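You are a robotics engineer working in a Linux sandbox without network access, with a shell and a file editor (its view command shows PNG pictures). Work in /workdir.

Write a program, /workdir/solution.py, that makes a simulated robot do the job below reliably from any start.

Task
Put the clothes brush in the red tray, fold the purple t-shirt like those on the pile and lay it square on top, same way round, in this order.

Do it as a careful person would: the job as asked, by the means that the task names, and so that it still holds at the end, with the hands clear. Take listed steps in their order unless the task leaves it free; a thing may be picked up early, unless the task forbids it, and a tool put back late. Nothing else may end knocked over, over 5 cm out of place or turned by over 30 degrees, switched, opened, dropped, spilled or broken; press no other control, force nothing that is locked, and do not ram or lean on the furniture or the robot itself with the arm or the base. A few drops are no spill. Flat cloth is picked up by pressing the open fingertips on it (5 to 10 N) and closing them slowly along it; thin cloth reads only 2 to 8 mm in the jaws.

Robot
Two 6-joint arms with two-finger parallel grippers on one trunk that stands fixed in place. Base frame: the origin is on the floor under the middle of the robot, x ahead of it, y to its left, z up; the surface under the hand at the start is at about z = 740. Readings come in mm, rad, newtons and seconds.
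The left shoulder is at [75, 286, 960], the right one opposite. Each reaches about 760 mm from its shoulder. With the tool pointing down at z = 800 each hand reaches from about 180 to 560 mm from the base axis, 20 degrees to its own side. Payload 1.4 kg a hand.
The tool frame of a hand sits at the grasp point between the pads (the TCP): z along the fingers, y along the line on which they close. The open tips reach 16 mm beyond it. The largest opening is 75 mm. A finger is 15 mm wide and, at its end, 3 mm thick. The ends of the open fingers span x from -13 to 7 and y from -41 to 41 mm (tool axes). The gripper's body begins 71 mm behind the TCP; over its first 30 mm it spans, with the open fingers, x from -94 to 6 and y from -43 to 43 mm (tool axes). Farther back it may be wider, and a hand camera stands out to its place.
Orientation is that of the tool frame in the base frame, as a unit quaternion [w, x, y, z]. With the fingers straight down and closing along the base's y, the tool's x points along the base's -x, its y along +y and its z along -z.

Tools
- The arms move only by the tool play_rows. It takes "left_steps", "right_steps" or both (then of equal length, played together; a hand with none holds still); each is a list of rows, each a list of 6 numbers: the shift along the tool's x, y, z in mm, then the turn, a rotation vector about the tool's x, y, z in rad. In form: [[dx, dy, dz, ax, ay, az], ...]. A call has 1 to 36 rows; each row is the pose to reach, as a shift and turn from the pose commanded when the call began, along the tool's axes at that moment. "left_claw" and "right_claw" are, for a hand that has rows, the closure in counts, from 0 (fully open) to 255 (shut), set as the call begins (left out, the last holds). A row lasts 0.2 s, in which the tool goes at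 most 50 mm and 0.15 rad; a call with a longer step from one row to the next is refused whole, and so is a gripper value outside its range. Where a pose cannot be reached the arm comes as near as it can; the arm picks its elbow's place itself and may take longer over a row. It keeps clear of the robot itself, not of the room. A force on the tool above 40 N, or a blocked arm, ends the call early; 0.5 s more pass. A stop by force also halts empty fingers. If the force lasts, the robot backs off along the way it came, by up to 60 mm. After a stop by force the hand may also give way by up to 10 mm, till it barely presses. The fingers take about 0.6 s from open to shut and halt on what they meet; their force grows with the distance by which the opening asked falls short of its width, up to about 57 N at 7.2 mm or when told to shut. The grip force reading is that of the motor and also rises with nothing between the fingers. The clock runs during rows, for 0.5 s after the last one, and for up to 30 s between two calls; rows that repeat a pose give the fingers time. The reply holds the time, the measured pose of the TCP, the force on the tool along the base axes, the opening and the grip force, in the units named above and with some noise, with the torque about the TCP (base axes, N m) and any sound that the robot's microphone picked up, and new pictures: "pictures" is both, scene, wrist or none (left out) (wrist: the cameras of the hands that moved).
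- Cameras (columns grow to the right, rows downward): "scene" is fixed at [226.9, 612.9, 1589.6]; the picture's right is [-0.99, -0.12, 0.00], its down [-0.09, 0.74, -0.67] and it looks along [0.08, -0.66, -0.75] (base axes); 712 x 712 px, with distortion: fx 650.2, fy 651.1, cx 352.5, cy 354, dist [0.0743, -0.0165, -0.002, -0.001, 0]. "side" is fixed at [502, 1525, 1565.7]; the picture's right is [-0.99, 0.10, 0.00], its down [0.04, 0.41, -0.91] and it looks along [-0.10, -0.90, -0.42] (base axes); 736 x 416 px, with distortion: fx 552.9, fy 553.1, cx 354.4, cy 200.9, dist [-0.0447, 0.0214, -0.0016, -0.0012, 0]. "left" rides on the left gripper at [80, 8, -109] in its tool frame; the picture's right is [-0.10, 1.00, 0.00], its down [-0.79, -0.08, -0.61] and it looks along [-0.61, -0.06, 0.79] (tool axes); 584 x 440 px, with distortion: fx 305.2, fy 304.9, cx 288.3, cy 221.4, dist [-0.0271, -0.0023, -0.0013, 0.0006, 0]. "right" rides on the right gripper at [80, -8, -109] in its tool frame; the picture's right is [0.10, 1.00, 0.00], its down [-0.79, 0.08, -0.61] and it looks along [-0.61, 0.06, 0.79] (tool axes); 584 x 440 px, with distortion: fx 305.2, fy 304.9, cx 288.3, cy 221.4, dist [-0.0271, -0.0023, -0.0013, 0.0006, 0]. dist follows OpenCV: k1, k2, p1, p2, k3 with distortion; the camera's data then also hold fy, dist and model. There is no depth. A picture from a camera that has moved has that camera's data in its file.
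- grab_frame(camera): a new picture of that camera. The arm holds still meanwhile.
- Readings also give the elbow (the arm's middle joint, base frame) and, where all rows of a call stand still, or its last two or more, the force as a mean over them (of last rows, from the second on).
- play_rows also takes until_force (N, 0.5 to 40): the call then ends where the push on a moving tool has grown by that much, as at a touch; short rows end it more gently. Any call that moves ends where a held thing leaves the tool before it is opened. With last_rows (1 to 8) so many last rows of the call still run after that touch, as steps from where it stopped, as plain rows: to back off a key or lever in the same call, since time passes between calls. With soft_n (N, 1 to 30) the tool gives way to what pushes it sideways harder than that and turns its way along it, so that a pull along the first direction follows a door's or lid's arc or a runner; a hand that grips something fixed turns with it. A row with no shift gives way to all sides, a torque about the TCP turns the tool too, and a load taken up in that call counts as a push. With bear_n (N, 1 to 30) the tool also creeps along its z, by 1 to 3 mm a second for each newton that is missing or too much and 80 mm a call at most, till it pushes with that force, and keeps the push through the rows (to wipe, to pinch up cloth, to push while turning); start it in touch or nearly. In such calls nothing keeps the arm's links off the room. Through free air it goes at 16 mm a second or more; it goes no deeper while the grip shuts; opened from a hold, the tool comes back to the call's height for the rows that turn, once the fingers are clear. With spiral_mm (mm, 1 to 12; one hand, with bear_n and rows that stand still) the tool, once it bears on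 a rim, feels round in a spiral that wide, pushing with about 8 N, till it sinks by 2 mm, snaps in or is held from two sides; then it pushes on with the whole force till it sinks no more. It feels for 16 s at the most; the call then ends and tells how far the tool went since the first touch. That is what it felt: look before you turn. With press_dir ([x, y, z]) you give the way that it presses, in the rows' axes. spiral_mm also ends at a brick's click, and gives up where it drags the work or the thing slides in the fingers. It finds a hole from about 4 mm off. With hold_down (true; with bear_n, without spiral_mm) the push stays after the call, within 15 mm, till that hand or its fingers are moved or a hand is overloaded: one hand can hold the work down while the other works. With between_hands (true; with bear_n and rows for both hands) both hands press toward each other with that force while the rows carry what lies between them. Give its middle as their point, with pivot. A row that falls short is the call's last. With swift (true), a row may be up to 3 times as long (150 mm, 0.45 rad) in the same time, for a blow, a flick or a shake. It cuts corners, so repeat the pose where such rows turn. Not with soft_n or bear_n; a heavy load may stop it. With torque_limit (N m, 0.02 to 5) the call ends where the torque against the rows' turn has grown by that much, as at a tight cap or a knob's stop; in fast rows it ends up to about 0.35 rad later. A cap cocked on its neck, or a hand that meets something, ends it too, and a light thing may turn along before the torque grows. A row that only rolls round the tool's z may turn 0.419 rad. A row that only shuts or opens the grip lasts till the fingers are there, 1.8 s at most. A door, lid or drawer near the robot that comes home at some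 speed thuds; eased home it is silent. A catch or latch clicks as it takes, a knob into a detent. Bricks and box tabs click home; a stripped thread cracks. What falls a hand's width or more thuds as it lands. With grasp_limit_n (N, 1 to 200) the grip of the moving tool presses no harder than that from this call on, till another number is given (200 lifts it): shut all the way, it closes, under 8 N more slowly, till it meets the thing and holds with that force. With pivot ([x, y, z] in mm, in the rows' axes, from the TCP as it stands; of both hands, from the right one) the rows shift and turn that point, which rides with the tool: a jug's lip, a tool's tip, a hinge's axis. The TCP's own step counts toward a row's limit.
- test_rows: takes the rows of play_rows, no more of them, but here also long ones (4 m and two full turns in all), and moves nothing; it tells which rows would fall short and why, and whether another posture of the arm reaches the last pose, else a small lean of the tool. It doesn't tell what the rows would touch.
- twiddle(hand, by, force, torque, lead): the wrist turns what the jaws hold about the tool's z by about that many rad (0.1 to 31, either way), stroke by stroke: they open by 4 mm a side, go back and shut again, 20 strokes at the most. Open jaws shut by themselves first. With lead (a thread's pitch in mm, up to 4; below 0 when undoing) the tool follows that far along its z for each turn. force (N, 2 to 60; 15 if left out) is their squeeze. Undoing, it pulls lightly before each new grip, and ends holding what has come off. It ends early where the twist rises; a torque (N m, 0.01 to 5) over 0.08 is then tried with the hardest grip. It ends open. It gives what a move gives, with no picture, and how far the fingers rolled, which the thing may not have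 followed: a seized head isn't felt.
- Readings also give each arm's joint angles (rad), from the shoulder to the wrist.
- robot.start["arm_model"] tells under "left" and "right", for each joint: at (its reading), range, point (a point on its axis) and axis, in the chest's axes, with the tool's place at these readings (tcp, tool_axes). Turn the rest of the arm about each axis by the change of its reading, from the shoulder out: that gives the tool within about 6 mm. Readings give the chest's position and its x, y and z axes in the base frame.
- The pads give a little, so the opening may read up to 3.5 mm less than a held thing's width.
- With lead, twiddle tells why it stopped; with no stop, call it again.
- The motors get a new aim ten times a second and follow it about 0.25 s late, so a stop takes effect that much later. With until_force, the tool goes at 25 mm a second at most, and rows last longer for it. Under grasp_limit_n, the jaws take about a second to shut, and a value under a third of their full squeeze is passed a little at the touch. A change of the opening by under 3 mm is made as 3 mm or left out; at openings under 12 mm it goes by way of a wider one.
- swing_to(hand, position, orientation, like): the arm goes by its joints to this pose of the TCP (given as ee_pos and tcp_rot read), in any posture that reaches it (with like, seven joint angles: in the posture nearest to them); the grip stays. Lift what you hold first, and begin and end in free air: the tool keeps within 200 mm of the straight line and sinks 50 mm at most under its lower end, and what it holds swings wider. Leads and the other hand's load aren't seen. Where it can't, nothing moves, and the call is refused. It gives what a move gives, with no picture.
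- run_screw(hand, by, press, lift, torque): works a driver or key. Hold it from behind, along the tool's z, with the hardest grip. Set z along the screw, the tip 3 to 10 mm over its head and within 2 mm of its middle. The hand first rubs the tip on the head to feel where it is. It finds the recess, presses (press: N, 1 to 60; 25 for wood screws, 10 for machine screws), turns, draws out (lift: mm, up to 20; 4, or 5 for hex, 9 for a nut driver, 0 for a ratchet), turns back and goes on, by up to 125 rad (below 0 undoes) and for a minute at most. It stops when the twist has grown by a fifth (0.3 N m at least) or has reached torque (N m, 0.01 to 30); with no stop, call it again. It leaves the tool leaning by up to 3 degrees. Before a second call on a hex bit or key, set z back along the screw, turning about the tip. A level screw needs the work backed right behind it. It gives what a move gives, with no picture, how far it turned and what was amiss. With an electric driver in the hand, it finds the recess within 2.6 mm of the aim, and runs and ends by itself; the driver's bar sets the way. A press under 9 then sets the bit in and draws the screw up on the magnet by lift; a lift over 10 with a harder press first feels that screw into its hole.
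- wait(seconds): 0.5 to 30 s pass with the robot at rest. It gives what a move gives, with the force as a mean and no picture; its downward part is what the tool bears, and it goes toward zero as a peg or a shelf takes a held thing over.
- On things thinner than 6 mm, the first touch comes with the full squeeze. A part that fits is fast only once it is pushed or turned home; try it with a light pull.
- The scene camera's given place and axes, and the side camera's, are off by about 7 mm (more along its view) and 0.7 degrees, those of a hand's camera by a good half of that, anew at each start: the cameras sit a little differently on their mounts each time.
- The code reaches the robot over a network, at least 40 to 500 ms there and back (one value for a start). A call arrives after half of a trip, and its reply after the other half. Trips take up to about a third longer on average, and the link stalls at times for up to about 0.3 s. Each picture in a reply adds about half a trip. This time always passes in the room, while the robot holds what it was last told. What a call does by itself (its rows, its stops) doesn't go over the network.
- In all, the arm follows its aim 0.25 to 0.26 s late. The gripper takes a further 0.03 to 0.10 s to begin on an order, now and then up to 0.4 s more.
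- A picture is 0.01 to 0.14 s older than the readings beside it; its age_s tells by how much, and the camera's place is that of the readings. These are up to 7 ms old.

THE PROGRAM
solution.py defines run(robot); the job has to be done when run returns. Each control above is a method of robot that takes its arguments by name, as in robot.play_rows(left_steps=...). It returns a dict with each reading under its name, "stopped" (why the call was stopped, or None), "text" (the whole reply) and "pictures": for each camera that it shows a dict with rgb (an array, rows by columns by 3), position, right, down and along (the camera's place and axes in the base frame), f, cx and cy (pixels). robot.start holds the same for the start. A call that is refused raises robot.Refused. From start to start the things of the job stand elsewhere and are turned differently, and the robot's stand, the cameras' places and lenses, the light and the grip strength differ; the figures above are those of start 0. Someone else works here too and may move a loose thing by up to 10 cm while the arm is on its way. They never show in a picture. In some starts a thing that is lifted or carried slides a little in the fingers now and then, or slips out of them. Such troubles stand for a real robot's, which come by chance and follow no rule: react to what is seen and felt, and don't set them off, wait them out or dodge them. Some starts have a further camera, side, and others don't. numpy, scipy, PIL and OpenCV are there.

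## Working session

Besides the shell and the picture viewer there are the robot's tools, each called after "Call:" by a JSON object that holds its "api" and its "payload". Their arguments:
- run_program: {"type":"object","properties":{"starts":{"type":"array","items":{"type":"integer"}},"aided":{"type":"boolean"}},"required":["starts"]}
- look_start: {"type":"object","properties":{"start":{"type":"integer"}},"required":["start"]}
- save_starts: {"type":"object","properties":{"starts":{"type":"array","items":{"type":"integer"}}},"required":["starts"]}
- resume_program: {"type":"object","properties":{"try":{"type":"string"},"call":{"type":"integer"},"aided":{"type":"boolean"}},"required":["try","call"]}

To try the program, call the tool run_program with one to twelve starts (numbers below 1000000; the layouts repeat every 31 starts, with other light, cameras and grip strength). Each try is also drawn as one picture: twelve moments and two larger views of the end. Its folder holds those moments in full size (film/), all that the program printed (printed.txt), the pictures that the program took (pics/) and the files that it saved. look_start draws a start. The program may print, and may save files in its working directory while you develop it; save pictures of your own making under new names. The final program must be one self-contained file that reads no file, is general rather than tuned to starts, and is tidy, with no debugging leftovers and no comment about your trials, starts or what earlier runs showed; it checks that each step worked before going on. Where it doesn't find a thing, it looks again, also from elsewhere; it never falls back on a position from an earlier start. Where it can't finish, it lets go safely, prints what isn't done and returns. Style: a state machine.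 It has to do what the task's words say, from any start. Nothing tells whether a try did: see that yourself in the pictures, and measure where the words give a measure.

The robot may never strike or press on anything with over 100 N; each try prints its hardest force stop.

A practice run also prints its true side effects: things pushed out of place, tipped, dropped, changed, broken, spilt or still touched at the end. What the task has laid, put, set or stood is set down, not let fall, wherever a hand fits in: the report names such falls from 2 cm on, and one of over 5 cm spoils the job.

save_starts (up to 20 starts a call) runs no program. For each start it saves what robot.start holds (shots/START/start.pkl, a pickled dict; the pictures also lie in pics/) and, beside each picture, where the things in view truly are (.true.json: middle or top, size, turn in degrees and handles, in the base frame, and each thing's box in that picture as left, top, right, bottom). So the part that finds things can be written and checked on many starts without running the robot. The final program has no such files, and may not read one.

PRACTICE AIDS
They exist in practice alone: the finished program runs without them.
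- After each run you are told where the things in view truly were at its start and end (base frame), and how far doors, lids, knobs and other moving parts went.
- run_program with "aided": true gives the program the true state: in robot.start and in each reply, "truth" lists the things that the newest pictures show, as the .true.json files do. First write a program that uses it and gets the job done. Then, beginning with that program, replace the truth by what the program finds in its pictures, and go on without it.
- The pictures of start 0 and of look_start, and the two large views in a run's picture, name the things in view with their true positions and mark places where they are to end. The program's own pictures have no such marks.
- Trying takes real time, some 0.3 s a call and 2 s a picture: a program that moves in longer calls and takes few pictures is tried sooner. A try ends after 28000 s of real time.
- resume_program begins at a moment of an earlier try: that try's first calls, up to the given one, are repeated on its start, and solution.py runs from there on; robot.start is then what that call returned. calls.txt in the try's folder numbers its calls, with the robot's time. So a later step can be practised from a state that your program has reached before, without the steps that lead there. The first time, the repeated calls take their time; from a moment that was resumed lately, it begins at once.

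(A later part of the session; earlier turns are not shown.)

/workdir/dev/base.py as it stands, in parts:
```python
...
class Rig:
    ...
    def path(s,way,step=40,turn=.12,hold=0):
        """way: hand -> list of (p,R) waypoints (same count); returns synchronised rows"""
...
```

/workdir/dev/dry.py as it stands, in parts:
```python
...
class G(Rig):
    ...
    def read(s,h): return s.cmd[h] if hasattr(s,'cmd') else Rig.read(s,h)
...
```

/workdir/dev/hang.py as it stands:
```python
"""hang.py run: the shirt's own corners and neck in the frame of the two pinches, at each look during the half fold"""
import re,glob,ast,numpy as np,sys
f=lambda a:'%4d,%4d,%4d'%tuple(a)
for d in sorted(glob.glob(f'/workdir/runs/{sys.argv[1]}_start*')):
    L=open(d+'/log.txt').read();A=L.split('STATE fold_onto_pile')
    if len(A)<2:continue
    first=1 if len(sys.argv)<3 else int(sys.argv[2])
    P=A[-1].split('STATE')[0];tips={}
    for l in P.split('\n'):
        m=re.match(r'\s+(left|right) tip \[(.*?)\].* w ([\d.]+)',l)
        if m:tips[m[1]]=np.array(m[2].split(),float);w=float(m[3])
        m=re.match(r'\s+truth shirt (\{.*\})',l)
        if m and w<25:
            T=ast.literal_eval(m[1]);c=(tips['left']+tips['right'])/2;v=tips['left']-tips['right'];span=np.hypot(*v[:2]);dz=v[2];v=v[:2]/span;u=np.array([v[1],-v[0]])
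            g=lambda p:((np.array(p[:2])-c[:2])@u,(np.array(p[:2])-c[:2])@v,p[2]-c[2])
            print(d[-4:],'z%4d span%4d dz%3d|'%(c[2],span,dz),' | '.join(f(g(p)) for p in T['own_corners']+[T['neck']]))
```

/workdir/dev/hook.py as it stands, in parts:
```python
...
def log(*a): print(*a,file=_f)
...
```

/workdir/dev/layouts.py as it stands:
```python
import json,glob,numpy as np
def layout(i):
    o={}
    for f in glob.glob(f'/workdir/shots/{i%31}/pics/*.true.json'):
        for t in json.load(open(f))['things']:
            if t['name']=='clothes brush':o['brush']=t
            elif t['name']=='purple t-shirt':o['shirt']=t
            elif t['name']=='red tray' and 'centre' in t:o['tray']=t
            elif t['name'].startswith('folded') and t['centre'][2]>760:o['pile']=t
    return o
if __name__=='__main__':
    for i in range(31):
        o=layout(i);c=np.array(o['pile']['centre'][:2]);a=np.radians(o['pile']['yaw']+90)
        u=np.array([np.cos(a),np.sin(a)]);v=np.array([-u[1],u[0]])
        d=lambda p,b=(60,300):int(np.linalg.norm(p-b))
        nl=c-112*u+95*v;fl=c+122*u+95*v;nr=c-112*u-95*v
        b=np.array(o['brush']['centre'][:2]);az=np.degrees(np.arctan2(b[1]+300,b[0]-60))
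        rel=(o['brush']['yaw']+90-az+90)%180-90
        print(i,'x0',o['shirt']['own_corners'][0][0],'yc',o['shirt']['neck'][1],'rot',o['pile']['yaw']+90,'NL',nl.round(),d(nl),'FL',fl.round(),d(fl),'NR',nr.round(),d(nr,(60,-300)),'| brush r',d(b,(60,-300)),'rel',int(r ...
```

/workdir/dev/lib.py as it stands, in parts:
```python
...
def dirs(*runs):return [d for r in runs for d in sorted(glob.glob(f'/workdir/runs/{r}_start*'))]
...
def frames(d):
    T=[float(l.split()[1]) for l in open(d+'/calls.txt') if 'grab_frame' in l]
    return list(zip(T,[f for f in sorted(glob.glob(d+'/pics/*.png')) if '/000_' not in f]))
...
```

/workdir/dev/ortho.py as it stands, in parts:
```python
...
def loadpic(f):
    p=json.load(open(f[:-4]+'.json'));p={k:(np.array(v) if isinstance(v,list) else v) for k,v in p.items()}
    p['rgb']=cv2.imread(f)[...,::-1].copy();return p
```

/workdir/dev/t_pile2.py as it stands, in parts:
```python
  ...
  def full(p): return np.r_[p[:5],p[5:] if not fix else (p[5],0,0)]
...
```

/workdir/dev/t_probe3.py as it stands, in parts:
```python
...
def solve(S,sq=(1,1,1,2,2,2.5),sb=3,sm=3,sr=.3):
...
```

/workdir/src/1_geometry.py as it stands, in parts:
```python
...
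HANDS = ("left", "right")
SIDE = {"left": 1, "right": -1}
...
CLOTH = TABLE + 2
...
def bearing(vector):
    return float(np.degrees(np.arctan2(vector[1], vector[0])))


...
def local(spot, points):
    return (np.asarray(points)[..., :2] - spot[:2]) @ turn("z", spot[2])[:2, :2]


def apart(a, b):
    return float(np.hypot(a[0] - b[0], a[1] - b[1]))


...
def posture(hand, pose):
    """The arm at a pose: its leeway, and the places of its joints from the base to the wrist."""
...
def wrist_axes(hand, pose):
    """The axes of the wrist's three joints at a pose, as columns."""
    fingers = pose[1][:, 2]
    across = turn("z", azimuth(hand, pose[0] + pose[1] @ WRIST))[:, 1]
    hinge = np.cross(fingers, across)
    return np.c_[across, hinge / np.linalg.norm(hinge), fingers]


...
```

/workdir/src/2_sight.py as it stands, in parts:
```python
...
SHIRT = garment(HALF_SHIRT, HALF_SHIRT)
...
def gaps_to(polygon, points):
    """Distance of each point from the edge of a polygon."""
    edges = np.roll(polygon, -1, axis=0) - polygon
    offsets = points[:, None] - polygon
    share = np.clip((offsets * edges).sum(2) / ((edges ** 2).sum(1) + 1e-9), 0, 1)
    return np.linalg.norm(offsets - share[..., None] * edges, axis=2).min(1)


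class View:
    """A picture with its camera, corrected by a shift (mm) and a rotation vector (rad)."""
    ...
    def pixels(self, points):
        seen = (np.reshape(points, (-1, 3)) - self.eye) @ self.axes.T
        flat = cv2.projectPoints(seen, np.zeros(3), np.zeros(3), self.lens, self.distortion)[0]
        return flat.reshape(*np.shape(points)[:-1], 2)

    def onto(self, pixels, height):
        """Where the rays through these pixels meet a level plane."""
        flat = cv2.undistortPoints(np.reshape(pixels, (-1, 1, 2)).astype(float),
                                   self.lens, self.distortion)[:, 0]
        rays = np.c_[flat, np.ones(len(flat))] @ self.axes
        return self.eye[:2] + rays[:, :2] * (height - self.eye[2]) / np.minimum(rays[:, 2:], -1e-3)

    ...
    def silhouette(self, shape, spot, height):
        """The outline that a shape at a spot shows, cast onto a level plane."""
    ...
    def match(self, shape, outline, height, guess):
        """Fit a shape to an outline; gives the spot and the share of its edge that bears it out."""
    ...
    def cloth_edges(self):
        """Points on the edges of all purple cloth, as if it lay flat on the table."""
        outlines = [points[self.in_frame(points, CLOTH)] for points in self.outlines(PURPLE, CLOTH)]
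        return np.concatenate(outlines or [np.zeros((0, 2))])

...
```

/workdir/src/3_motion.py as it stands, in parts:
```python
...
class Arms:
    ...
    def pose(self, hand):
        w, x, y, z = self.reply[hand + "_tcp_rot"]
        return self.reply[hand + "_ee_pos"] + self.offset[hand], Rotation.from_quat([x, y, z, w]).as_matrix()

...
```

```bash
cd /workdir; python3 dev/hang.py 029; python3 dev/hang.py 028; for d in runs/029*; do echo $d; grep -E "^calib" $d/log.txt | sed 's/array//g' | cut -c1-250; sed -n '/STATE fold_onto_pile/,$p' $d/log.txt | grep -A2 -E "grip<pinch|move<move<pinch" | grep tip | cut -c1-150; done
```

```text
2074 z1016 span 131 dz  2|    2,  30,-221 |    7, -26,-216 |   24,  34,-137 |   16,   2,-153 |   31, -12,-181
2075 z1015 span 114 dz  2|   -1,  35,-234 |    1, -48,-233 |   17,  50,-128 |   16, -76,-133 |   22,   0,-191
2076 z1015 span 128 dz  1|    2,  25,-222 |    1, -44,-227 |   20,  39,-138 |    5, -26,-158 |   21, -28,-195
2077 z1009 span 121 dz -1|    0,  48,-232 |  -11, -18,-216 |   24,  33,-139 |   -2, -49,-128 |   17, -14,-187
2078 z1015 span 114 dz  2|  -11,  51,-224 |   -5,  -2,-216 |    5,  44,-168 |   15, -41,-150 |   26,   5,-206
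2079 z1015 span 125 dz  4|   11,  56,-223 |    3, -44,-227 |   23,  34,-157 |   10, -18,-153 |   34,  -1,-193
2080 z1015 span 105 dz  5|    5,  33,-218 |   -3,   0,-226 |   27,  58,-144 |    7, -45,-161 |   32,  10,-198
2081 z1017 span 108 dz  5|    9, -10,-221 |   -4,  -4,-220 |   26,  50,-151 |   15, -56,-143 |   35, -15,-201
2082 z1015 span 108 dz  3|    5,  -7,-231 |    3, -48,-211 |   12,  32,-181 |   20, -34,-155 |   27, -13,-194
2083 z1014 span 107 dz  0|   10,  26,-240 |   -1,  -8,-232 |   22,  65,-125 |   10, -69,-144 |   37,   3,-195
2084 z1014 span 133 dz  2|   -6,  35,-221 |   -8,  -8,-219 |    2, -15,-177 |   13,  -7, -98 |   20,  22,-169
2085 z1016 span 101 dz  3|    3,  31,-238 |   -2, -16,-227 |   18,  39,-165 |   20, -88,-103 |   26, -41,-190
2065 z1015 span 133 dz  4|  -12,  92,-219 |    4, -26,-219 |    0,  30,-137 |   19, -26,-120 |   29,  -1,-182
2066 z1012 span 118 dz  0|    7,  38,-234 |    2, -16,-227 |   16,  28,-178 |   22, -42,-142 |   30,  -1,-197
2067 z1014 span 143 dz  4|    9,  54,-219 |    9, -77,-233 |   15,  19,-140 |   -5, -10,-133 |   32,  -1,-177
2068 z1015 span 133 dz  0|    3,  71,-239 |   14, -56,-237 |   -2,  32,-148 |   24, -19,-140 |   34, -26,-189
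2069 z1016 span 132 dz  1|   14,  75,-237 |    9, -56,-237 |   16,  36,-153 |   10, -38,-149 |   34,   5,-204
2070 z1015 span 121 dz  1|    4,  86,-252 |    5, -23,-231 |    7,  40,-170 |   20, -16,-168 |   32,   4,-202
2071 z1015 span 129 dz  3|    2,  65,-234 |    3, -62,-226 |   25,  38,-130 |    1, -26,-139 |   29, -18,-180
2072 z1012 span 128 dz  2|    4,  70,-234 |    5, -67,-227 |   26,  35,-142 |    5, -39,-132 |   32, -16,-190
2073 z1014 span 121 dz  8|    8,  88,-243 |    6, -26,-213 |    6,  25,-154 |   19, -16,-170 |   30, -12,-191
runs/029_start2074
calib [ 3.4 -3.6  3. ] [ 0.3 -0.2 -0.2] {'left': ([ 1.2, -2.5, -2.7]), 'right': ([-2.1,  3.7, -1. ])} {'left': ([-0.6,  2.2,  3.7]), 'right': ([-2.7, -1.6,  0.7])}
    left tip [443.6  88.5 744.4] off [  9.5 -10.1  22.3] lag [0. 0. 0.] rot [-2.9 -1.2 -0. ] F [0.0, 1.5, 10.9] w 74.7 0.1
    right tip [441.5 -37.1 742.2] off [ 7.8  7.1 21.8] lag [0. 0. 0.] rot [ 1.  -1.5 -0.2] F [2.4, -0.1, 9.9] w 75.0 0.1
    left tip [447.4  86.7 744.9] off [ 13.2 -11.9  22.8] lag [0. 0. 0.] rot [-3.6 -2.3 -0.3] F [-0.5, -0.3, 6.9] w 6.5 40.9
    right tip [445.4 -32.3 742.5] off [11.7 11.9 22.1] lag [0. 0. 0.] rot [ 2.4 -2.6  0.2] F [-4.1, -2.7, 7.7] w 6.5 51.2
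runs/029_start2075
calib [-2.7 -1.8 -2.5] [ 0.1  0.3 -0.1] {'left': ([-1.5,  1.9, -3.6]), 'right': ([ 2.2, -1.4,  1.1])} {'left': ([-0.6,  0.1, -6.1]), 'right': ([-1.3,  0.6, -2.8])}
    left tip [441.9  74.3 741.4] off [10.3 -9.2 19.3] lag [0. 0. 0.] rot [-2.7 -1.5 -0.1] F [-0.5, 1.0, 8.7] w 74.6 0.0
    right tip [445.7 -35.9 746.2] off [11.2 10.1 25.8] lag [0. 0. 0.] rot [ 2.  -2.1 -0.2] F [1.8, 0.9, 10.5] w 74.4 0.0
    left tip [446.8  71.7 742. ] off [ 15.2 -11.7  19.8] lag [0. 0. 0.] rot [-3.3 -2.8 -0.6] F [-1.9, 1.7, 5.3] w 6.6 44.3
    right tip [451.3 -32.2 746.4] off [16.8 13.7 26. ] lag [0. 0. 0.] rot [ 3.1 -3.6  0.1] F [1.2, 0.9, 9.0] w 7.0 41.2
runs/029_start2076
calib [-4.4  1.3 -0.1] [ 0.3  0.2 -0.3] {'left': ([ 1.7,  2. , -2.7]), 'right': ([-0.6, -2.3,  1.4])} {'left': ([2.2, 1. , 3.1]), 'right': ([-1.1,  0.4,  1.9])}
    left tip [435.7  90.  747. ] off [ 10.6 -12.2  24.9] lag [0. 0. 0.] rot [-3.6 -1.3 -0.1] F [0.2, 1.1, 11.6] w 74.9 0.1
    right tip [437.7 -31.7 746.2] off [ 8.6  8.5 25.8] lag [0. 0. 0.] rot [ 1.3 -1.7  0. ] F [2.1, 0.4, 11.7] w 75.0 0.0
    left tip [441.2  86.8 747.5] off [ 16.1 -15.3  25.4] lag [0. 0. 0.] rot [-4.2 -2.9 -0.5] F [-4.2, 1.8, 9.5] w 7.5 41.1
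    right tip [442.3 -28.3 746. ] off [13.2 11.9 25.6] lag [0. 0. 0.] rot [ 2.6 -2.6 -0.1] F [-2.3, -0.8, 8.8] w 6.8 37.1
runs/029_start2077
calib [ 2.6 -2.1  1. ] [-0.4 -0.6 -0.2] {'left': ([-2.2, -0.8, -3.3]), 'right': ([ 1.4,  1.4, -0.7])} {'left': ([-0.8, -1.1, -0.6]), 'right': ([-1.9, -1.4, -0.8])}
    left tip [431.7  86.4 740.3] off [ 7.1 -9.5 18.2] lag [0. 0. 0.] rot [-2.6 -1.1 -0.3] F [0.4, 1.1, 7.9] w 74.9 0.1
    right tip [438.5 -35.2 743.6] off [ 9.3  8.7 23.2] lag [0. 0. 0.] rot [ 1.1 -1.2 -0.2] F [0.3, 0.8, 9.9] w 74.9 0.1
    left tip [436.7  83.5 740.4] off [ 12.1 -12.3  18.3] lag [0. 0. 0.] rot [-3.3 -2.5 -0.5] F [-1.1, -1.0, 5.3] w 7.2 40.6
    right tip [442.  -32.4 743.9] off [12.7 11.5 23.5] lag [0. 0. 0.] rot [ 2.5 -2.2 -0. ] F [0.0, 0.2, 7.9] w 6.8 39.3
runs/029_start2078
calib [-5.2  1.  -3.7] [-0.4  0.3  0.8] {'left': ([-2.4,  4.3,  1. ]), 'right': ([ 4.2, -4.8, -4.3])} {'left': ([-1.6,  0.5, -5.1]), 'right': ([ 2.6, -1. , -3.7])}
    left tip [430.5  76.3 746. ] off [ 10.7 -11.5  23.8] lag [0. 0. 0.] rot [-3.  -1.5 -0.3] F [0.2, 0.3, 10.4] w 74.8 0.0
    right tip [427.9 -28.8 743.8] off [ 8.7  9.2 23.4] lag [0. 0. 0.] rot [ 1.2 -1.7 -0.2] F [0.8, 0.0, 10.6] w 74.8 0.1
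    left tip [434.3  73.6 746.5] off [ 14.5 -14.1  24.3] lag [0. 0. 0.] rot [-4.1 -2.6 -0.7] F [-2.3, 0.5, 7.5] w 6.7 41.9
    right tip [430.3 -26.1 744.1] off [11.1 11.9 23.7] lag [0. 0. 0.] rot [ 2.5 -2.1  0. ] F [-1.3, 0.5, 8.4] w 6.7 42.7
runs/029_start2079
calib [-7.7 -0.6  3. ] [-0.1  0.6 -0.8] {'left': ([-0.5,  2. , -4.5]), 'right': ([ 2.3, -1.8, -1.7])} {'left': ([ 0.8, -1.1, -1.7]), 'right': ([-0.1, -1.1, -1.1])}
    left tip [437.9  88.9 741. ] off [ 8.3 -8.9 18.8] lag [0. 0. 0.] rot [-2.3 -1.  -0.1] F [0.4, 0.5, 7.3] w 74.9 0.0
    right tip [441.1 -31.  745.1] off [ 8.   8.5 24.7] lag [0. 0. 0.] rot [ 1.3 -1.6 -0. ] F [0.8, 0.8, 9.0] w 74.9 0.1
    left tip [440.6  86.4 741.6] off [ 11.  -11.4  19.5] lag [0. 0. 0.] rot [-3.2 -1.9 -0.6] F [-1.2, 0.4, 5.3] w 6.6 32.0
    right tip [446.1 -27.6 745.2] off [13.  11.9 24.8] lag [0. 0. 0.] rot [ 2.7 -2.7 -0. ] F [-2.4, -0.1, 8.1] w 7.4 32.7
runs/029_start2080
calib [2.5 4.  0.2] [ 0.4 -0.2  0.4] {'left': ([-0.7,  0.2, -3.6]), 'right': ([ 0.1, -1.2, -0.5])} {'left': ([ 0.5,  0.1, -1.8]), 'right': ([ 0.6, -2.1,  0.2])}
    left tip [434.   71.  741.6] off [  9.6 -10.1  19.5] lag [0. 0. 0.] rot [-2.6 -1.2  0.1] F [-0.8, 2.4, 8.0] w 75.1 0.1
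    right tip [438.8 -28.9 744.9] off [ 9.5  8.1 24.5] lag [0. 0. 0.] rot [ 1.2 -1.8 -0.2] F [1.9, 0.9, 10.5] w 75.1 0.1
    left tip [437.7  68.3 742.3] off [ 13.3 -12.8  20.2] lag [0. 0. 0.] rot [-3.6 -2.5 -0.7] F [-2.2, 1.2, 5.4] w 6.7 43.8
    right tip [443.7 -25.2 745.7] off [14.5 11.9 25.3] lag [0. 0. 0.] rot [ 2.6 -2.9  0.1] F [3.3, 2.0, 7.7] w 6.7 43.2
runs/029_start2081
calib [-0.9  2.1  0.8] [0.2 0.  0.1] {'left': ([ 1.4,  1.2, -0.1]), 'right': ([-1.1, -1.7, -0.2])} {'left': ([ 1.1, -0. , -0.4]), 'right': ([-1.2, -0.8,  1.4])}
    left tip [435.8  73.3 746.8] off [ 10.1 -13.   24.7] lag [0. 0. 0.] rot [-3.2 -1.3 -0.2] F [-1.2, 0.8, 9.4] w 74.9 0.0
    right tip [437.  -28.8 744.8] off [ 8.8  9.7 24.4] lag [0. 0. 0.] rot [ 1.2 -1.6 -0. ] F [1.2, 0.6, 10.7] w 74.9 0.0
    left tip [439.4  69.8 747.2] off [ 13.6 -16.4  25.1] lag [0. 0. 0.] rot [-4.5 -2.5 -0.5] F [-1.9, 1.0, 8.4] w 5.9 35.0
    right tip [439.8 -25.9 745.4] off [11.6 12.5 25. ] lag [0. 0. 0.] rot [ 2.4 -2.4 -0. ] F [-1.6, -1.2, 7.2] w 7.0 31.6
runs/029_start2082
calib [-0.6  4.2  4. ] [-0.1 -0.1  0. ] {'left': ([ 0.8, -2.2,  9. ]), 'right': ([-0.7,  1.1, -1.7])} {'left': ([0.6, 4.4, 5.6]), 'right': ([ 0.3, -0.5,  3. ])}
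    left tip [440.3  70.8 759.3] off [ 15.6 -15.7  37.2] lag [0. 0. 0.] rot [-4.7 -2.   0.3] F [-1.5, 2.5, 14.8] w 74.9 0.2
    right tip [432.4 -24.8 745.3] off [10.5 10.2 24.9] lag [0. 0. 0.] rot [ 1.7 -1.9 -0.2] F [1.7, -0.5, 10.4] w 74.9 0.0
    left tip [445.6  67.  759.6] off [ 20.9 -19.5  37.5] lag [0. 0. 0.] rot [-5.7 -3.5 -0.3] F [-1.4, 2.0, 12.4] w 8.2 32.2
    right tip [438.8 -20.9 746. ] off [16.9 14.2 25.6] lag [0. 0. 0.] rot [ 3.1 -3.4  0.3] F [-1.3, -0.1, 7.7] w 7.3 41.5
runs/029_start2083
calib [-4.1  1.5  0. ] [0.2 0.6 0.7] {'left': ([ 0.4,  1.2, -2. ]), 'right': ([ 0.5, -1.6, -0.5])} {'left': ([-0.6,  3. , -2.5]), 'right': ([ 1.3,  0.5, -0.5])}
    left tip [438.9  73.3 746.1] off [ 12.4 -11.7  23.9] lag [0. 0. 0.] rot [-3.1 -2.  -0.1] F [-1.0, 1.3, 10.9] w 75.0 0.1
    right tip [439.7 -25.2 746.4] off [11.1  9.7 26.1] lag [0. 0. 0.] rot [ 1.6 -1.9  0.1] F [1.4, 0.0, 11.4] w 74.7 0.1
    left tip [444.2  71.5 746.8] off [ 17.7 -13.5  24.7] lag [0. 0. 0.] rot [-4.1 -3.4 -0.4] F [-0.9, 1.0, 8.0] w 6.8 44.0
    right tip [445.  -21.8 747. ] off [16.4 13.1 26.6] lag [0. 0. 0.] rot [ 2.7 -3.1  0.1] F [-1.4, -0.8, 8.7] w 7.2 41.2
runs/029_start2084
calib [-0.6  1.   1.9] [-0.3  0.2  0.1] {'left': ([ 0.2, -2.6,  1.8]), 'right': ([-0.1,  2.3,  1.2])} {'left': ([-5. ,  2.4,  2.3]), 'right': ([-0.3,  1.2,  0.2])}
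    left tip [445.1  87.8 745.1] off [11.1 -8.5 23. ] lag [0. 0. 0.] rot [-2.5 -1.7  0.2] F [1.5, 1.1, 8.2] w 74.8 0.0
    right tip [437.2 -37.4 747.4] off [ 6.9 11.2 27. ] lag [0. 0. 0.] rot [ 1.7 -1.4  0.3] F [2.9, 0.0, 10.4] w 75.0 0.0
    left tip [448.4  83.9 745.2] off [ 14.4 -12.4  23. ] lag [0. 0. 0.] rot [-3.4 -2.8  0.2] F [0.0, 0.6, 7.8] w 6.8 41.2
    right tip [441.6 -34.9 747.4] off [11.3 13.7 27. ] lag [0. 0. 0.] rot [ 2.7 -2.1 -0.1] F [-1.1, -0.7, 9.2] w 5.2 47.7
runs/029_start2085
calib [ 3.7 -5.3  3.6] [-0.7 -0.6 -0.1] {'left': ([-1.8,  1.9, -3.3]), 'right': ([ 0.9, -0.6,  0.6])} {'left': ([ 0.8,  0.3, -3.8]), 'right': ([-1.6, -0.7, -2.4])}
    left tip [438.3  75.9 743.9] off [ 11.1 -11.2  21.8] lag [0. 0. 0.] rot [-2.9 -1.7 -0.3] F [-0.5, 1.0, 9.8] w 74.8 0.0
    right tip [439.3 -18.4 745. ] off [ 8.8  9.1 24.6] lag [0. 0. 0.] rot [ 1.6 -1.7 -0. ] F [1.9, -0.3, 10.7] w 74.8 0.2
    left tip [442.1  73.1 744.2] off [ 14.9 -14.   22.1] lag [0. 0. 0.] rot [-3.9 -2.9 -0.8] F [-1.1, 0.7, 6.1] w 8.5 30.8
    right tip [442.1 -15.  745.4] off [11.6 12.5 25. ] lag [0. 0. 0.] rot [ 2.7 -2.4  0. ] F [-0.9, -0.7, 8.2] w 6.9 31.3
```

```bash
cd /workdir; cat > dev/t_sc.py <<'E'
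import sys;sys.path.insert(0,'/workdir/dev')
from lib import *
R=[]
for d in dirs(*sys.argv[1:]):
    L=open(d+'/log.txt').read();A=L.split('STATE fold_onto_pile')
    if len(A)<2:continue
    T=ast.literal_eval(re.findall(r'truth shirt (\{.*\})',A[-2])[-1]);P=A[-1].split('STATE')[0]
    tips={};pin=None;hang=None;last=''
    for l in P.split('\n'):
        if l.startswith('['):last=l
        m=re.match(r'\s+(left|right) tip \[(.*?)\].* w ([\d.]+)',l)
        if m:
            tips[m[1]]=np.array(m[2].split(),float);w=float(m[3])
            if 'move<move<pinch' in last and w>60:pin=dict(tips)
        m=re.match(r'\s+truth shirt (\{.*\})',l)
        if m and w<25 and hang is None:hang=(dict(tips),ast.literal_eval(m[1]))
    if not hang:continue
    def fr(t):
        c=(t['left']+t['right'])/2;v=t['left']-t['right'];return np.r_[c[:2],bearing(v)-90]
    a=fr(pin);b=fr(hang[0]);C=np.array(T['corners']);C=C[np.argsort(C[:,0])]
    n0=local(a,np.array(T['neck']))[1];n1=local(b,np.array(hang[1]['neck']))[1]
    tilt=(hang[0]['left'][2]-hang[0]['right'][2])/apart(*hang[0].values())
    m=re.findall(r'measure \(array\(\[(.*?)\]\)',A[-2])[-1];sp=np.array(m.split(','),float)
    h0=local(a,C[:2].mean(0))[1];h1=local(b,np.array(hang[1]['own_corners'])[:2].mean(0))[1]
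    cal=re.search(r"calib .*?\} (\{.*\})",L)[1];we=[np.array(x.split(','),float) for x in re.findall(r'\[(.*?)\]',cal)]
    print(d[-4:],'pinch head %5.1f (strip %5.1f) | neck table %4.0f (planned %4.0f) hang %4.0f diff %4.0f | tilt*200 %3.0f | hem table %4.0f hang %4.0f'%(a[2],sp[2],n0,local(sp,np.array(T['neck']))[1],n1,n1-n0,tilt*200,h0,h1),we)
    R.append((n0,local(sp,np.array(T['neck']))[1],n1,tilt*200,h0,h1))
R=np.array(R);print(R.mean(0),R.std(0));np.set_printoptions(precision=2);print(np.corrcoef(R.T))
E
python3 dev/t_sc.py 027 028 029
```

```text
Traceback (most recent call last):
  File "/workdir/dev/t_sc.py", line 20, in <module>
    a=fr(pin);b=fr(hang[0]);C=np.array(T['corners']);C=C[np.argsort(C[:,0])]
  File "/workdir/dev/t_sc.py", line 19, in fr
    c=(t['left']+t['right'])/2;v=t['left']-t['right'];return np.r_[c[:2],bearing(v)-90]
       ~^^^^^^^^
TypeError: 'NoneType' object is not subscriptable
```

```bash
cd /workdir; python3 - <<'E'
import re
s=open('dev/t_sc.py').read()
s=s.replace("if 'move<move<pinch' in last and w>60:pin=dict(tips)","if 'pinch<fold_onto' in last and w>60 or 'pinch' in last and w>60:pin=dict(tips)")
s=s.replace("if not hang:continue","if not hang or not pin:print(d,'skip');continue")
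open('dev/t_sc.py','w').write(s)
E
python3 dev/t_sc.py 027 028 029
```

```text
2053 pinch head   0.6 (strip   1.5) | neck table  -11 (planned  -14) hang    1 diff   13 | tilt*200   4 | hem table   -9 hang    1 [array([-4.9,  2.5,  1.8]), array([-0.4,  1.1,  0.5])]
2054 pinch head  -1.1 (strip   0.6) | neck table    2 (planned   -5) hang  -33 diff  -35 | tilt*200   5 | hem table  -12 hang   20 [array([ 0.6,  0.3, -3.6]), array([-1.3, -0.9, -2.1])]
2055 pinch head  -1.2 (strip  -1.6) | neck table    1 (planned    2) hang  -36 diff  -38 | tilt*200   3 | hem table   10 hang    4 [array([ 1.1,  0.2, -2.6]), array([-3.2, -1. ,  0.3])]
2056 pinch head   0.1 (strip  -2.0) | neck table   -9 (planned   -1) hang   19 diff   28 | tilt*200   2 | hem table    3 hang  -18 [array([-3.8, -0.5, -1.5]), array([ 1.3, -2.3, -0.3])]
2057 pinch head   0.0 (strip   1.5) | neck table    2 (planned   -5) hang  -19 diff  -20 | tilt*200   8 | hem table   -3 hang   42 [array([ 1.4,  1.2, -0.9]), array([-1.5, -2.1,  1. ])]
2058 pinch head   2.4 (strip   1.2) | neck table   -2 (planned    4) hang  -25 diff  -22 | tilt*200   9 | hem table   11 hang   24 [array([ 1.8, -0.4, -7.6]), array([-1.6, -1.8,  0.6])]
2059 pinch head  -2.8 (strip  -1.1) | neck table   -9 (planned  -15) hang    0 diff    9 | tilt*200   2 | hem table   -6 hang    7 [array([-1.4,  2.6,  0.1]), array([ 1.8, -0.8, -2. ])]
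2060 pinch head  -0.2 (strip   1.1) | neck table   -2 (planned   -7) hang   -3 diff   -2 | tilt*200  10 | hem table    2 hang   15 [array([2.9, 3.2, 6.3]), array([-3.5, -0.3,  0.7])]
2061 pinch head   6.3 (strip   6.6) | neck table   -6 (planned   -9) hang   -7 diff   -0 | tilt*200   2 | hem table    3 hang  -15 [array([-0.5, -0.6,  0.3]), array([ 3.4, -1.9, -3. ])]
2062 pinch head  -4.3 (strip  -2.2) | neck table    5 (planned   -5) hang   -8 diff  -13 | tilt*200   7 | hem table  -11 hang  -10 [array([1.8, 3.3, 5.7]), array([ 0.7, -3.4, -2.6])]
2063 pinch head  -3.2 (strip  -1.4) | neck table   -1 (planned   -7) hang   18 diff   19 | tilt*200  -3 | hem table  -23 hang  -15 [array([-2.8,  3.2,  0.9]), array([ 5.7, -2.6,  0.8])]
2064 pinch head  -3.3 (strip  -2.2) | neck table   16 (planned   11) hang  -11 diff  -27 | tilt*200   2 | hem table   -9 hang   27 [array([ 0.1, -1.1, -0.8]), array([-0.5, -1.6, -1.6])]
2065 pinch head   3.8 (strip   2.5) | neck table  -10 (planned   -4) hang   -1 diff    8 | tilt*200   7 | hem table    5 hang   33 [array([-3.6, -0.6,  1. ]), array([-2.1, -0.9, -0.7])]
2066 pinch head   1.4 (strip   0.9) | neck table   -4 (planned   -2) hang   -2 diff    3 | tilt*200   1 | hem table    8 hang   11 [array([ 1. , -1.8, -1.3]), array([ 2.7, -1. ,  1.9])]
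2067 pinch head  -2.0 (strip  -0.9) | neck table   -4 (planned   -8) hang   -2 diff    2 | tilt*200   6 | hem table  -18 hang  -12 [array([-2.7,  0.7,  3.5]), array([-0.2, -1.4, -1.5])]
2068 pinch head   0.5 (strip   0.5) | neck table   -9 (planned  -10) hang  -26 diff  -17 | tilt*200  -1 | hem table   -4 hang    7 [array([0.2, 1.4, 0.2]), array([-0.4, -1.3, -2.1])]
2069 pinch head  -1.2 (strip   0.5) | neck table    7 (planned    1) hang    6 diff   -1 | tilt*200   3 | hem table   -9 hang    9 [array([ 0.5,  0.9, -0.6]), array([ 3.2, -0.4,  1.5])]
2070 pinch head  -1.4 (strip  -0.0) | neck table    8 (planned    2) hang    4 diff   -3 | tilt*200   3 | hem table    1 hang   32 [array([ 3.6, -1.4, -0.9]), array([ 3.9, -1.8, -1.6])]
2071 pinch head   2.5 (strip   0.4) | neck table  -16 (planned   -8) hang  -18 diff   -2 | tilt*200   6 | hem table    6 hang    2 [array([-0.9, -0.7,  0.3]), array([-2.4, -6.8, -1.4])]
2072 pinch head  -2.1 (strip  -2.1) | neck table   -2 (planned   -2) hang  -17 diff  -15 | tilt*200   4 | hem table   -2 hang    2 [array([ 0.2,  0.9, -0.8]), array([-0.5, -0.4,  3.4])]
2073 pinch head  -1.7 (strip  -0.9) | neck table   17 (planned   12) hang  -12 diff  -29 | tilt*200  13 | hem table    5 hang   31 [array([ 2.7,  0.3, -0.2]), array([-4.3, -1. , -1.3])]
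2074 pinch head  -1.0 (strip  -0.4) | neck table   -9 (planned  -12) hang  -13 diff   -4 | tilt*200   4 | hem table   -2 hang    2 [array([-0.6,  2.2,  3.7]), array([-2.7, -1.6,  0.7])]
2075 pinch head   2.0 (strip   0.9) | neck table    2 (planned    8) hang   -1 diff   -3 | tilt*200   4 | hem table    8 hang   -6 [array([-0.6,  0.1, -6.1]), array([-1.3,  0.6, -2.8])]
2076 pinch head   0.9 (strip   1.5) | neck table  -13 (planned  -16) hang  -28 diff  -15 | tilt*200   2 | hem table   -1 hang   -9 [array([2.2, 1. , 3.1]), array([-1.1,  0.4,  1.9])]
2077 pinch head   3.2 (strip   1.6) | neck table   -8 (planned   -1) hang  -14 diff   -6 | tilt*200  -3 | hem table    8 hang   15 [array([-0.8, -1.1, -0.6]), array([-1.9, -1.4, -0.8])]
2078 pinch head  -1.4 (strip  -0.6) | neck table    6 (planned    2) hang    6 diff   -0 | tilt*200   5 | hem table  -10 hang   24 [array([-1.6,  0.5, -5.1]), array([ 2.6, -1. , -3.7])]
2079 pinch head   1.5 (strip   1.1) | neck table   -5 (planned   -3) hang   -1 diff    4 | tilt*200   7 | hem table   -1 hang    6 [array([ 0.8, -1.1, -1.7]), array([-0.1, -1.1, -1.1])]
2080 pinch head   2.8 (strip   2.2) | neck table   -1 (planned    1) hang   10 diff   11 | tilt*200  10 | hem table    4 hang   17 [array([ 0.5,  0.1, -1.8]), array([ 0.6, -2.1,  0.2])]
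2081 pinch head   0.7 (strip   0.8) | neck table    6 (planned    5) hang  -15 diff  -21 | tilt*200  11 | hem table    1 hang   -7 [array([ 1.1, -0. , -0.4]), array([-1.2, -0.8,  1.4])]
2082 pinch head  -4.7 (strip  -1.3) | neck table    2 (planned  -14) hang  -13 diff  -15 | tilt*200   6 | hem table  -20 hang  -28 [array([0.6, 4.4, 5.6]), array([ 0.3, -0.5,  3. ])]
2083 pinch head   0.5 (strip   1.0) | neck table    4 (planned    2) hang    4 diff   -0 | tilt*200  -0 | hem table   -9 hang    9 [array([-0.6,  3. , -2.5]), array([ 1.3,  0.5, -0.5])]
2084 pinch head  -3.6 (strip  -1.3) | neck table   14 (planned    7) hang   22 diff    8 | tilt*200   4 | hem table  -24 hang   13 [array([-5. ,  2.4,  2.3]), array([-0.3,  1.2,  0.2])]
2085 pinch head   0.6 (strip   1.0) | neck table   -9 (planned  -11) hang  -41 diff  -32 | tilt*200   8 | hem table    1 hang    7 [array([ 0.8,  0.3, -3.8]), array([-1.6, -0.7, -2.4])]
[-1.2 -3.2 -7.7  4.5 -2.9  7.3] [ 8.1  7.3 15.3  3.7  9.3 16.2]
[[ 1.    0.76  0.23  0.24 -0.31  0.32]
 [ 0.76  1.    0.22  0.23  0.2   0.43]
 [ 0.23  0.22  1.   -0.19 -0.35 -0.09]
 [ 0.24  0.23 -0.19  1.    0.21  0.26]
 [-0.31  0.2  -0.35  0.21  1.    0.27]
 [ 0.32  0.43 -0.09  0.26  0.27  1.  ]]
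```

```bash
cd /workdir; cat dev/t_hand.py | head -60; cat dev/ortho.py | head -30; ls runs/029_start2074 runs/029_start2074/pics; head -c 1500 runs/029_start2074/calls.txt; cat runs/029_start2074/pics/*left.json | tail -30 | head -c 1500; grep -A3 -E "^\[(1|2|3|4|5|6)\]" runs/029_start2074/log.txt | cut -c1-200; grep touch runs/029_start2082/log.txt | grep -v "^\["
```

```text
"""true pose of the left hand's camera from the flat shirt, against its reading"""
import re,glob,ast,numpy as np,sys,os,pickle
sys.path.insert(0,'/workdir/dev')
from ortho import loadpic
from layouts import layout
exec(''.join(open(f).read() for f in sorted(glob.glob('/workdir/src/[0-9]_*.py'))))
np.set_printoptions(precision=1,suppress=True,linewidth=200)
def fit(pic,spot):
    v=View(pic,np.zeros(6));o=np.concatenate(v.outlines(PURPLE,CLOTH));o=o[v.in_frame(o,CLOTH)]
    poly=v.silhouette(SHIRT,spot,CLOTH);o=o[gaps_to(poly,o)<60][::2]
    px=v.pixels(np.c_[o,np.full(len(o),CLOTH)]);sc=np.r_[6,6,6,[np.radians(3)]*3];c=np.zeros(6)
    for s in (20,8,3):
        r=least_squares(lambda c:np.r_[c*3,gaps_to(poly,View(pic,c*sc).onto(px,CLOTH))],c,loss='cauchy',f_scale=s);c=r.x
    return c*sc,np.sum(r.fun[6:]<4)
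if __name__=='__main__':
  A=[]
  for f in sys.argv[1:]:
    n=int(re.search(r'(?:shots/|start)(\d+)',f)[1]);s=layout(n)['shirt']['neck']
    c,k=fit(loadpic(f),np.array([s[0]-484,s[1],0.]));print(n,n%31,c[:3],np.degrees(c[3:]),k)
    if k>60:A.append(np.r_[c[:3],np.degrees(c[3:])])
  print(np.mean(A,0),np.std(A,0))
import pickle,json,numpy as np,cv2,sys
def project(p,P):
    d=np.asarray(P,float)-np.asarray(p['position'])
    z=d@np.asarray(p['along']);x=d@np.asarray(p['right'])/z;y=d@np.asarray(p['down'])/z
    k1,k2,p1,p2,k3=p['dist'];r2=x*x+y*y;k=1+k1*r2+k2*r2*r2+k3*r2**3
    xd=x*k+2*p1*x*y+p2*(r2+2*x*x);yd=y*k+p1*(r2+2*y*y)+2*p2*x*y
    return np.stack([p['f']*xd+p['cx'],p['fy']*yd+p['cy']],-1)
def ortho(p,z,x0=100,x1=900,y0=-700,y1=600,s=1.0):
    xs=np.arange(x1,x0,-1/s);ys=np.arange(y1,y0,-1/s)
    X,Y=np.meshgrid(xs,ys,indexing='ij')
    uv=project(p,np.stack([X,Y,np.full_like(X,z)],-1)).astype(np.float32)
    return cv2.remap(p['rgb'],uv[...,0],uv[...,1],cv2.INTER_CUBIC)
def rays(p,uv):
    uv=np.asarray(uv,np.float64).reshape(-1,1,2)
    K=np.array([[p['f'],0,p['cx']],[0,p['fy'],p['cy']],[0,0,1]])
    n=cv2.undistortPoints(uv,K,np.asarray(p['dist'],float)).reshape(-1,2)
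    d=n[:,:1]*p['right']+n[:,1:]*p['down']+np.asarray(p['along'])
    return d/np.linalg.norm(d,axis=1)[:,None]
def tri(obs):
    A=np.zeros((3,3));b=np.zeros(3)
    for p,uv in obs:
        d=rays(p,uv)[0];M=np.eye(3)-np.outer(d,d);A+=M;b+=M@p['position']
    return np.linalg.solve(A,b)
def loadpic(f):
    p=json.load(open(f[:-4]+'.json'));p={k:(np.array(v) if isinstance(v,list) else v) for k,v in p.items()}
    p['rgb']=cv2.imread(f)[...,::-1].copy();return p
runs/029_start2074:
calls.txt
film
film.png
log.txt
pics
printed.txt
solution.py
top0.pkl

runs/029_start2074/pics:
000_left.json
000_left.png
000_right.json
000_right.png
000_scene.json
000_scene.png
000_side.json
000_side.png
002_scene.json
002_scene.png
005_left.json
005_left.png
011_scene.json
011_scene.png
017_scene.json
017_scene.png
021_right.json
021_right.png
027_scene.json
027_scene.png
033_scene.json
033_scene.png
037_scene.json
037_scene.png
038_scene.json
038_scene.png
041_scene.json
041_scene.png
046_scene.json
046_scene.png
048_scene.json
048_scene.png
053_scene.json
053_scene.png
056_scene.json
056_scene.png
061_scene.json
061_scene.png
063_scene.json
063_scene.png
068_scene.json
068_scene.png
070_scene.json
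070_scene.png
079_scene.json
079_scene.png
082_scene.json
082_scene.png
089_scene.json
089_scene.png
090_side.json
090_side.png
100_right.json
100_right.png
101_side.json
101_side.png
103_scene.json
103_scene.png
105_scene.json
105_scene.png
114_scene.json
114_scene.png
1 3.4 s play_rows
2 3.8 s grab_frame
3 9.3 s play_rows
4 9.7 s grab_frame
5 11.1 s play_rows
6 13.2 s play_rows
7 14.8 s play_rows
8 16.0 s play_rows
9 16.4 s grab_frame
10 18.2 s play_rows
11 20.3 s play_rows
12 21.9 s play_rows
13 23.1 s play_rows
14 23.4 s grab_frame
15 25.2 s play_rows
16 30.7 s play_rows
17 31.0 s grab_frame
18 32.4 s play_rows
19 35.7 s play_rows
20 37.3 s play_rows
21 38.5 s play_rows
22 38.8 s grab_frame
23 40.6 s play_rows
24 42.7 s play_rows
25 44.3 s play_rows
26 45.6 s play_rows
27 45.9 s grab_frame
28 47.6 s play_rows
29 52.9 s play_rows
30 53.2 s grab_frame
31 53.7 s grab_frame
32 59.3 s play_rows
33 59.6 s grab_frame
34 61.5 s play_rows
35 64.5 s play_rows
36 67.7 s play_rows
37 68.0 s grab_frame
38 71.6 s play_rows
39 71.9 s grab_frame
40 73.3 s play_rows
41 75.7 s play_rows
42 79.2 s play_rows
43 79.5 s grab_frame
44 85.3 s play_rows
45 85.7 s grab_frame
46 87.5 s play_rows
47 90.5 s play_rows
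48 93.5 s play_rows
49 93.7 s grab_frame
50 97.3 s play_rows
51 97.6 s grab_frame
52 99.2 s play_rows
53 101.8 s play_rows
54 105.3 s play_rows
55 105.6 s grab_frame
56 108.3 s play_rows
57 108.6 s grab_frame
58 111.1 s play_rows
59 112.3 s play_rows
60 113.5 s play_rows
61 117.9 s play_rows
62 119.0 s play_rows
63 121.0 s play_rows
64 123.5 s play_rows
65 123.8 s grab_frame
66 130.3 s play_rows
67 130.7 s grab_frame
68 132.7 s play_rows
69 136.4 s play_rows
70 139.3 s play_rows
71 141.9 s play_rows
72 143.3 s play_rows
73 143.7 s grab_frame
74 144.2 s {"position": [279.9, 169.1, 1061.1], "right": [0.0978, 0.9952, 0.0097], "down": [0.785, -0.083, 0.614], "along": [0.6118, -0.0524, -0.7893], "f": 305.2, "cx": 288.3, "cy": 221.4, "fy": 304.9, "dist": [-0.0271, -0.0023, -0.0013, 0.0006, 0], "model": "radial", "age_s": 0.024}{"position": [155.7, -65.4, 1018.2], "right": [-0.197, 0.9802, -0.0201], "down": [0.8621, 0.1829, 0.4726], "along": [0.4668, 0.0758, -0.8811], "f": 305.2, "cx": 288.3, "cy": 221.4, "fy": 304.9, "dist": [-0.0271, -0.0023, -0.0013, 0.0006, 0], "model": "radial", "age_s": 0.028}[1] move<move<travel<park rows=13 t=3.4 real=3 stop=None
    left tip [ 83.4 572.3 905. ] off [-0.3  0.6  0.8] lag [0. 0. 0.] rot [-0.2  0.4  0.1] F [-0.1, -0.5, -1.6] w 75.0 0.0
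    right tip [  84.6 -572.7  906.4] off [ 0.9 -0.9  2.2] lag [0. 0. 0.] rot [-0.1  0.2  0.6] F [0.2, -0.4, 2.0] w 75.0 0.2
find ['shirt'] [173.7   2.9   0.6] 0.83
--
[2] move<move<travel<calibrate rows=22 t=9.3 real=4 stop=None
    left tip [215.4 -56.5 881.7] off [1.  0.2 0.5] lag [0. 0. 0.] rot [-0.3 -0.5 -0. ] F [0.2, -0.8, 0.9] w 0.0 41.0
    right tip [  83.7 -571.8  904.6] off [-0.1 -0.   0.4] lag [0. 0. 0.] rot [-0.1  0.1  0.1] F [1.3, 0.3, 0.0] w 0.0 45.7
[3] move<move<shift<calibrate rows=2 t=11.1 real=1 stop=None
    left tip [185.3   6.  879.9] off [-0.8 -1.4 -1.3] lag [0. 0. 0.] rot [0.3 0.  0.2] F [1.6, -2.7, 0.5] w 0.0 42.3
[4] move<move<travel<touch rows=6 t=13.2 real=2 stop=None
    left tip [314.6  93.5 778.1] off [ 1.8 -0.8  1.1] lag [0. 0. 0.] rot [ 0.3 -0.2  0.1] F [-0.1, -0.2, 1.6] w 0.0 41.5
[5] move<move<feel_down<touch rows=4 t=14.8 real=6 stop=None
    left tip [313.5  94.1 745.2] off [ 1.2 -1.   5.2] lag [0. 0. 0.] rot [ 0.  -0.2  0. ] F [-0.7, -0.5, 3.3] w 0.0 41.4
[6] move<move<feel_down<touch rows=2 t=16.0 real=16 stop=None
    left tip [313.3  94.2 744.8] off [ 3.8 -5.1 16.8] lag [0. 0. 0.] rot [-1.7  0.2  0.7] F [0.3, 0.9, 11.4] w 0.0 41.5
[7] move<move<touch<g rows=4 t=18.2 real=18 stop=None
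    left tip [310.5  94.5 819.7] off [-2.3  0.2 -2.3] lag [0. 0. 0.] rot [-0.3  0.8  0.2] F [-0.2, 1.3, -2.0] w 0.0 41.3
touch ('left', array([317.3, 205.6])) 9.389231067482228 [349.5 429.1]
touch ('left', array([517.3, 225.5])) 8.67377515745045 [216.2 444. ]
touch ('right', array([317.1,  25.6])) -1.9832726777184462 [346.6 346.9]
touch ('right', array([517.1,   5.5])) -1.4832726777184462 [227.7 343.8]
```

```bash
cd /workdir; cat > dev/t_wr.py <<'E'
"""free fit of each hand camera at the hem viewpoint: TCP displacement against the wrist's errors"""
import sys,pickle;sys.path.insert(0,'/workdir/dev')
from lib import *
from layouts import layout
def toolpose(pic,hand):
    s=SIDE[hand];cam=np.array([[-0.10*s,1.0,0],[-0.79,-0.08*s,-0.61],[-0.61,-0.06*s,0.79]])
    U,_,Vt=np.linalg.svd(np.array([pic['right'],pic['down'],pic['along']]).T@cam);R=U@Vt
    return pic['position']-R@np.array([80,8*s,-109.]),R
def fit(pic,spot,pivot):
    v=View(pic,np.zeros(6));o=v.cloth_edges();poly=v.silhouette(SHIRT,spot,CLOTH);o=o[gaps_to(poly,o)<60][::2]
    px=v.pixels(np.c_[o,np.full(len(o),CLOTH)]);sc=np.r_[20,20,20,[np.radians(4)]*3];c=np.zeros(6)
    def f(c):
        sh,r=np.split(c*sc,2);return np.r_[c*1.,gaps_to(poly,View(pic,np.r_[sh+np.cross(r,v.eye-pivot),r]).onto(px,CLOTH))]
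    for s in (20,8,3,1.5):r=least_squares(f,c,loss='cauchy',f_scale=s);c=r.x
    return c*sc,np.sum(r.fun[6:]<3)
out=[]
for d in dirs(*sys.argv[1:]):
    n=int(d.split('start')[-1]);s=layout(n)['shirt']['neck'];F=[f for t,f in frames(d)];row=dict(d=d)
    for h in HANDS:
        f=[x for x in F if x.endswith(h+'.png')]
        if not f:continue
        pic=loadpic(f[0]);pose=toolpose(pic,h)
        try:c,k=fit(pic,np.array([s[0]-484,s[1],0.]),pose[0])
        except Exception as e:continue
        row[h]=dict(pose=pose,c=c,k=k,w=np.linalg.solve(wrist_axes(h,pose),c[3:]))
    out.append(row)
pickle.dump(out,open('/workdir/view/wr.pkl','wb'))
for h in HANDS:
    R=[r[h] for r in out if h in r and r[h]['k']>90];print(h,len(R))
    W=np.degrees([r['w'] for r in R]);D=np.array([r['c'][:3] for r in R])
    def pred(r):
        p,Q=r['pose'];A=wrist_axes(h,r['pose']);J=posture(h,r['pose'])[1]
        return np.array([np.cross(A[:,i],p-j) for i,j in enumerate((J[3],J[4],J[4]))]).T*np.pi/180
    print(' w mean',W.mean(0),'sd',W.std(0),' shift mean',D.mean(0),'sd',D.std(0));print(np.corrcoef(W.T).round(2).tolist())
    B=np.linalg.lstsq(np.c_[W,np.ones(len(W))],D,rcond=None)[0];print(' fitted\n',B.T,'\n resid',(D-np.c_[W,np.ones(len(W))]@B).std(0),'\n lever\n',np.mean([pred(r) for r in R],0))
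E
time python3 dev/t_wr.py 023 024 025 026 027 028 029
```

```text
left 58
 w mean [ 0.1  0.6 -0.6] sd [1.9 1.6 3. ]  shift mean [ 1.   0.6 -1. ] sd [3.8 6.2 4.7]
[[1.0, -0.14, 0.04], [-0.14, 1.0, 0.48], [0.04, 0.48, 1.0]]
 fitted
 [[ 1.1  0.3  0.1  0.8]
 [ 2.7 -1.1  0.5  1.3]
 [-0.1  0.5 -0.6 -1.6]] 
 resid [3.2 2.9 4.5] 
 lever
 [[-2.6  2.1 -0.2]
 [ 3.1  1.8  0.7]
 [ 0.5 -1.  -0. ]]
right 51
 w mean [-0.3 -1.1 -0.3] sd [2.2 1.2 1.8]  shift mean [-1.8 -1.  -0.6] sd [5.5 8.  5.5]
[[1.0, -0.01, -0.15], [-0.01, 1.0, 0.18], [-0.15, 0.18, 1.0]]
 fitted
 [[ 1.9  0.2 -0.3 -1.1]
 [-3.3 -1.7  0.4 -3.6]
 [-0.1  1.1  0.5  0.8]] 
 resid [3.5 3.1 5.2] 
 lever
 [[-2.4 -2.2  0.2]
 [-3.2  1.7  0.7]
 [ 0.4  1.1  0. ]]
real	0m17.747s
user	0m17.269s
sys	0m0.561s
```

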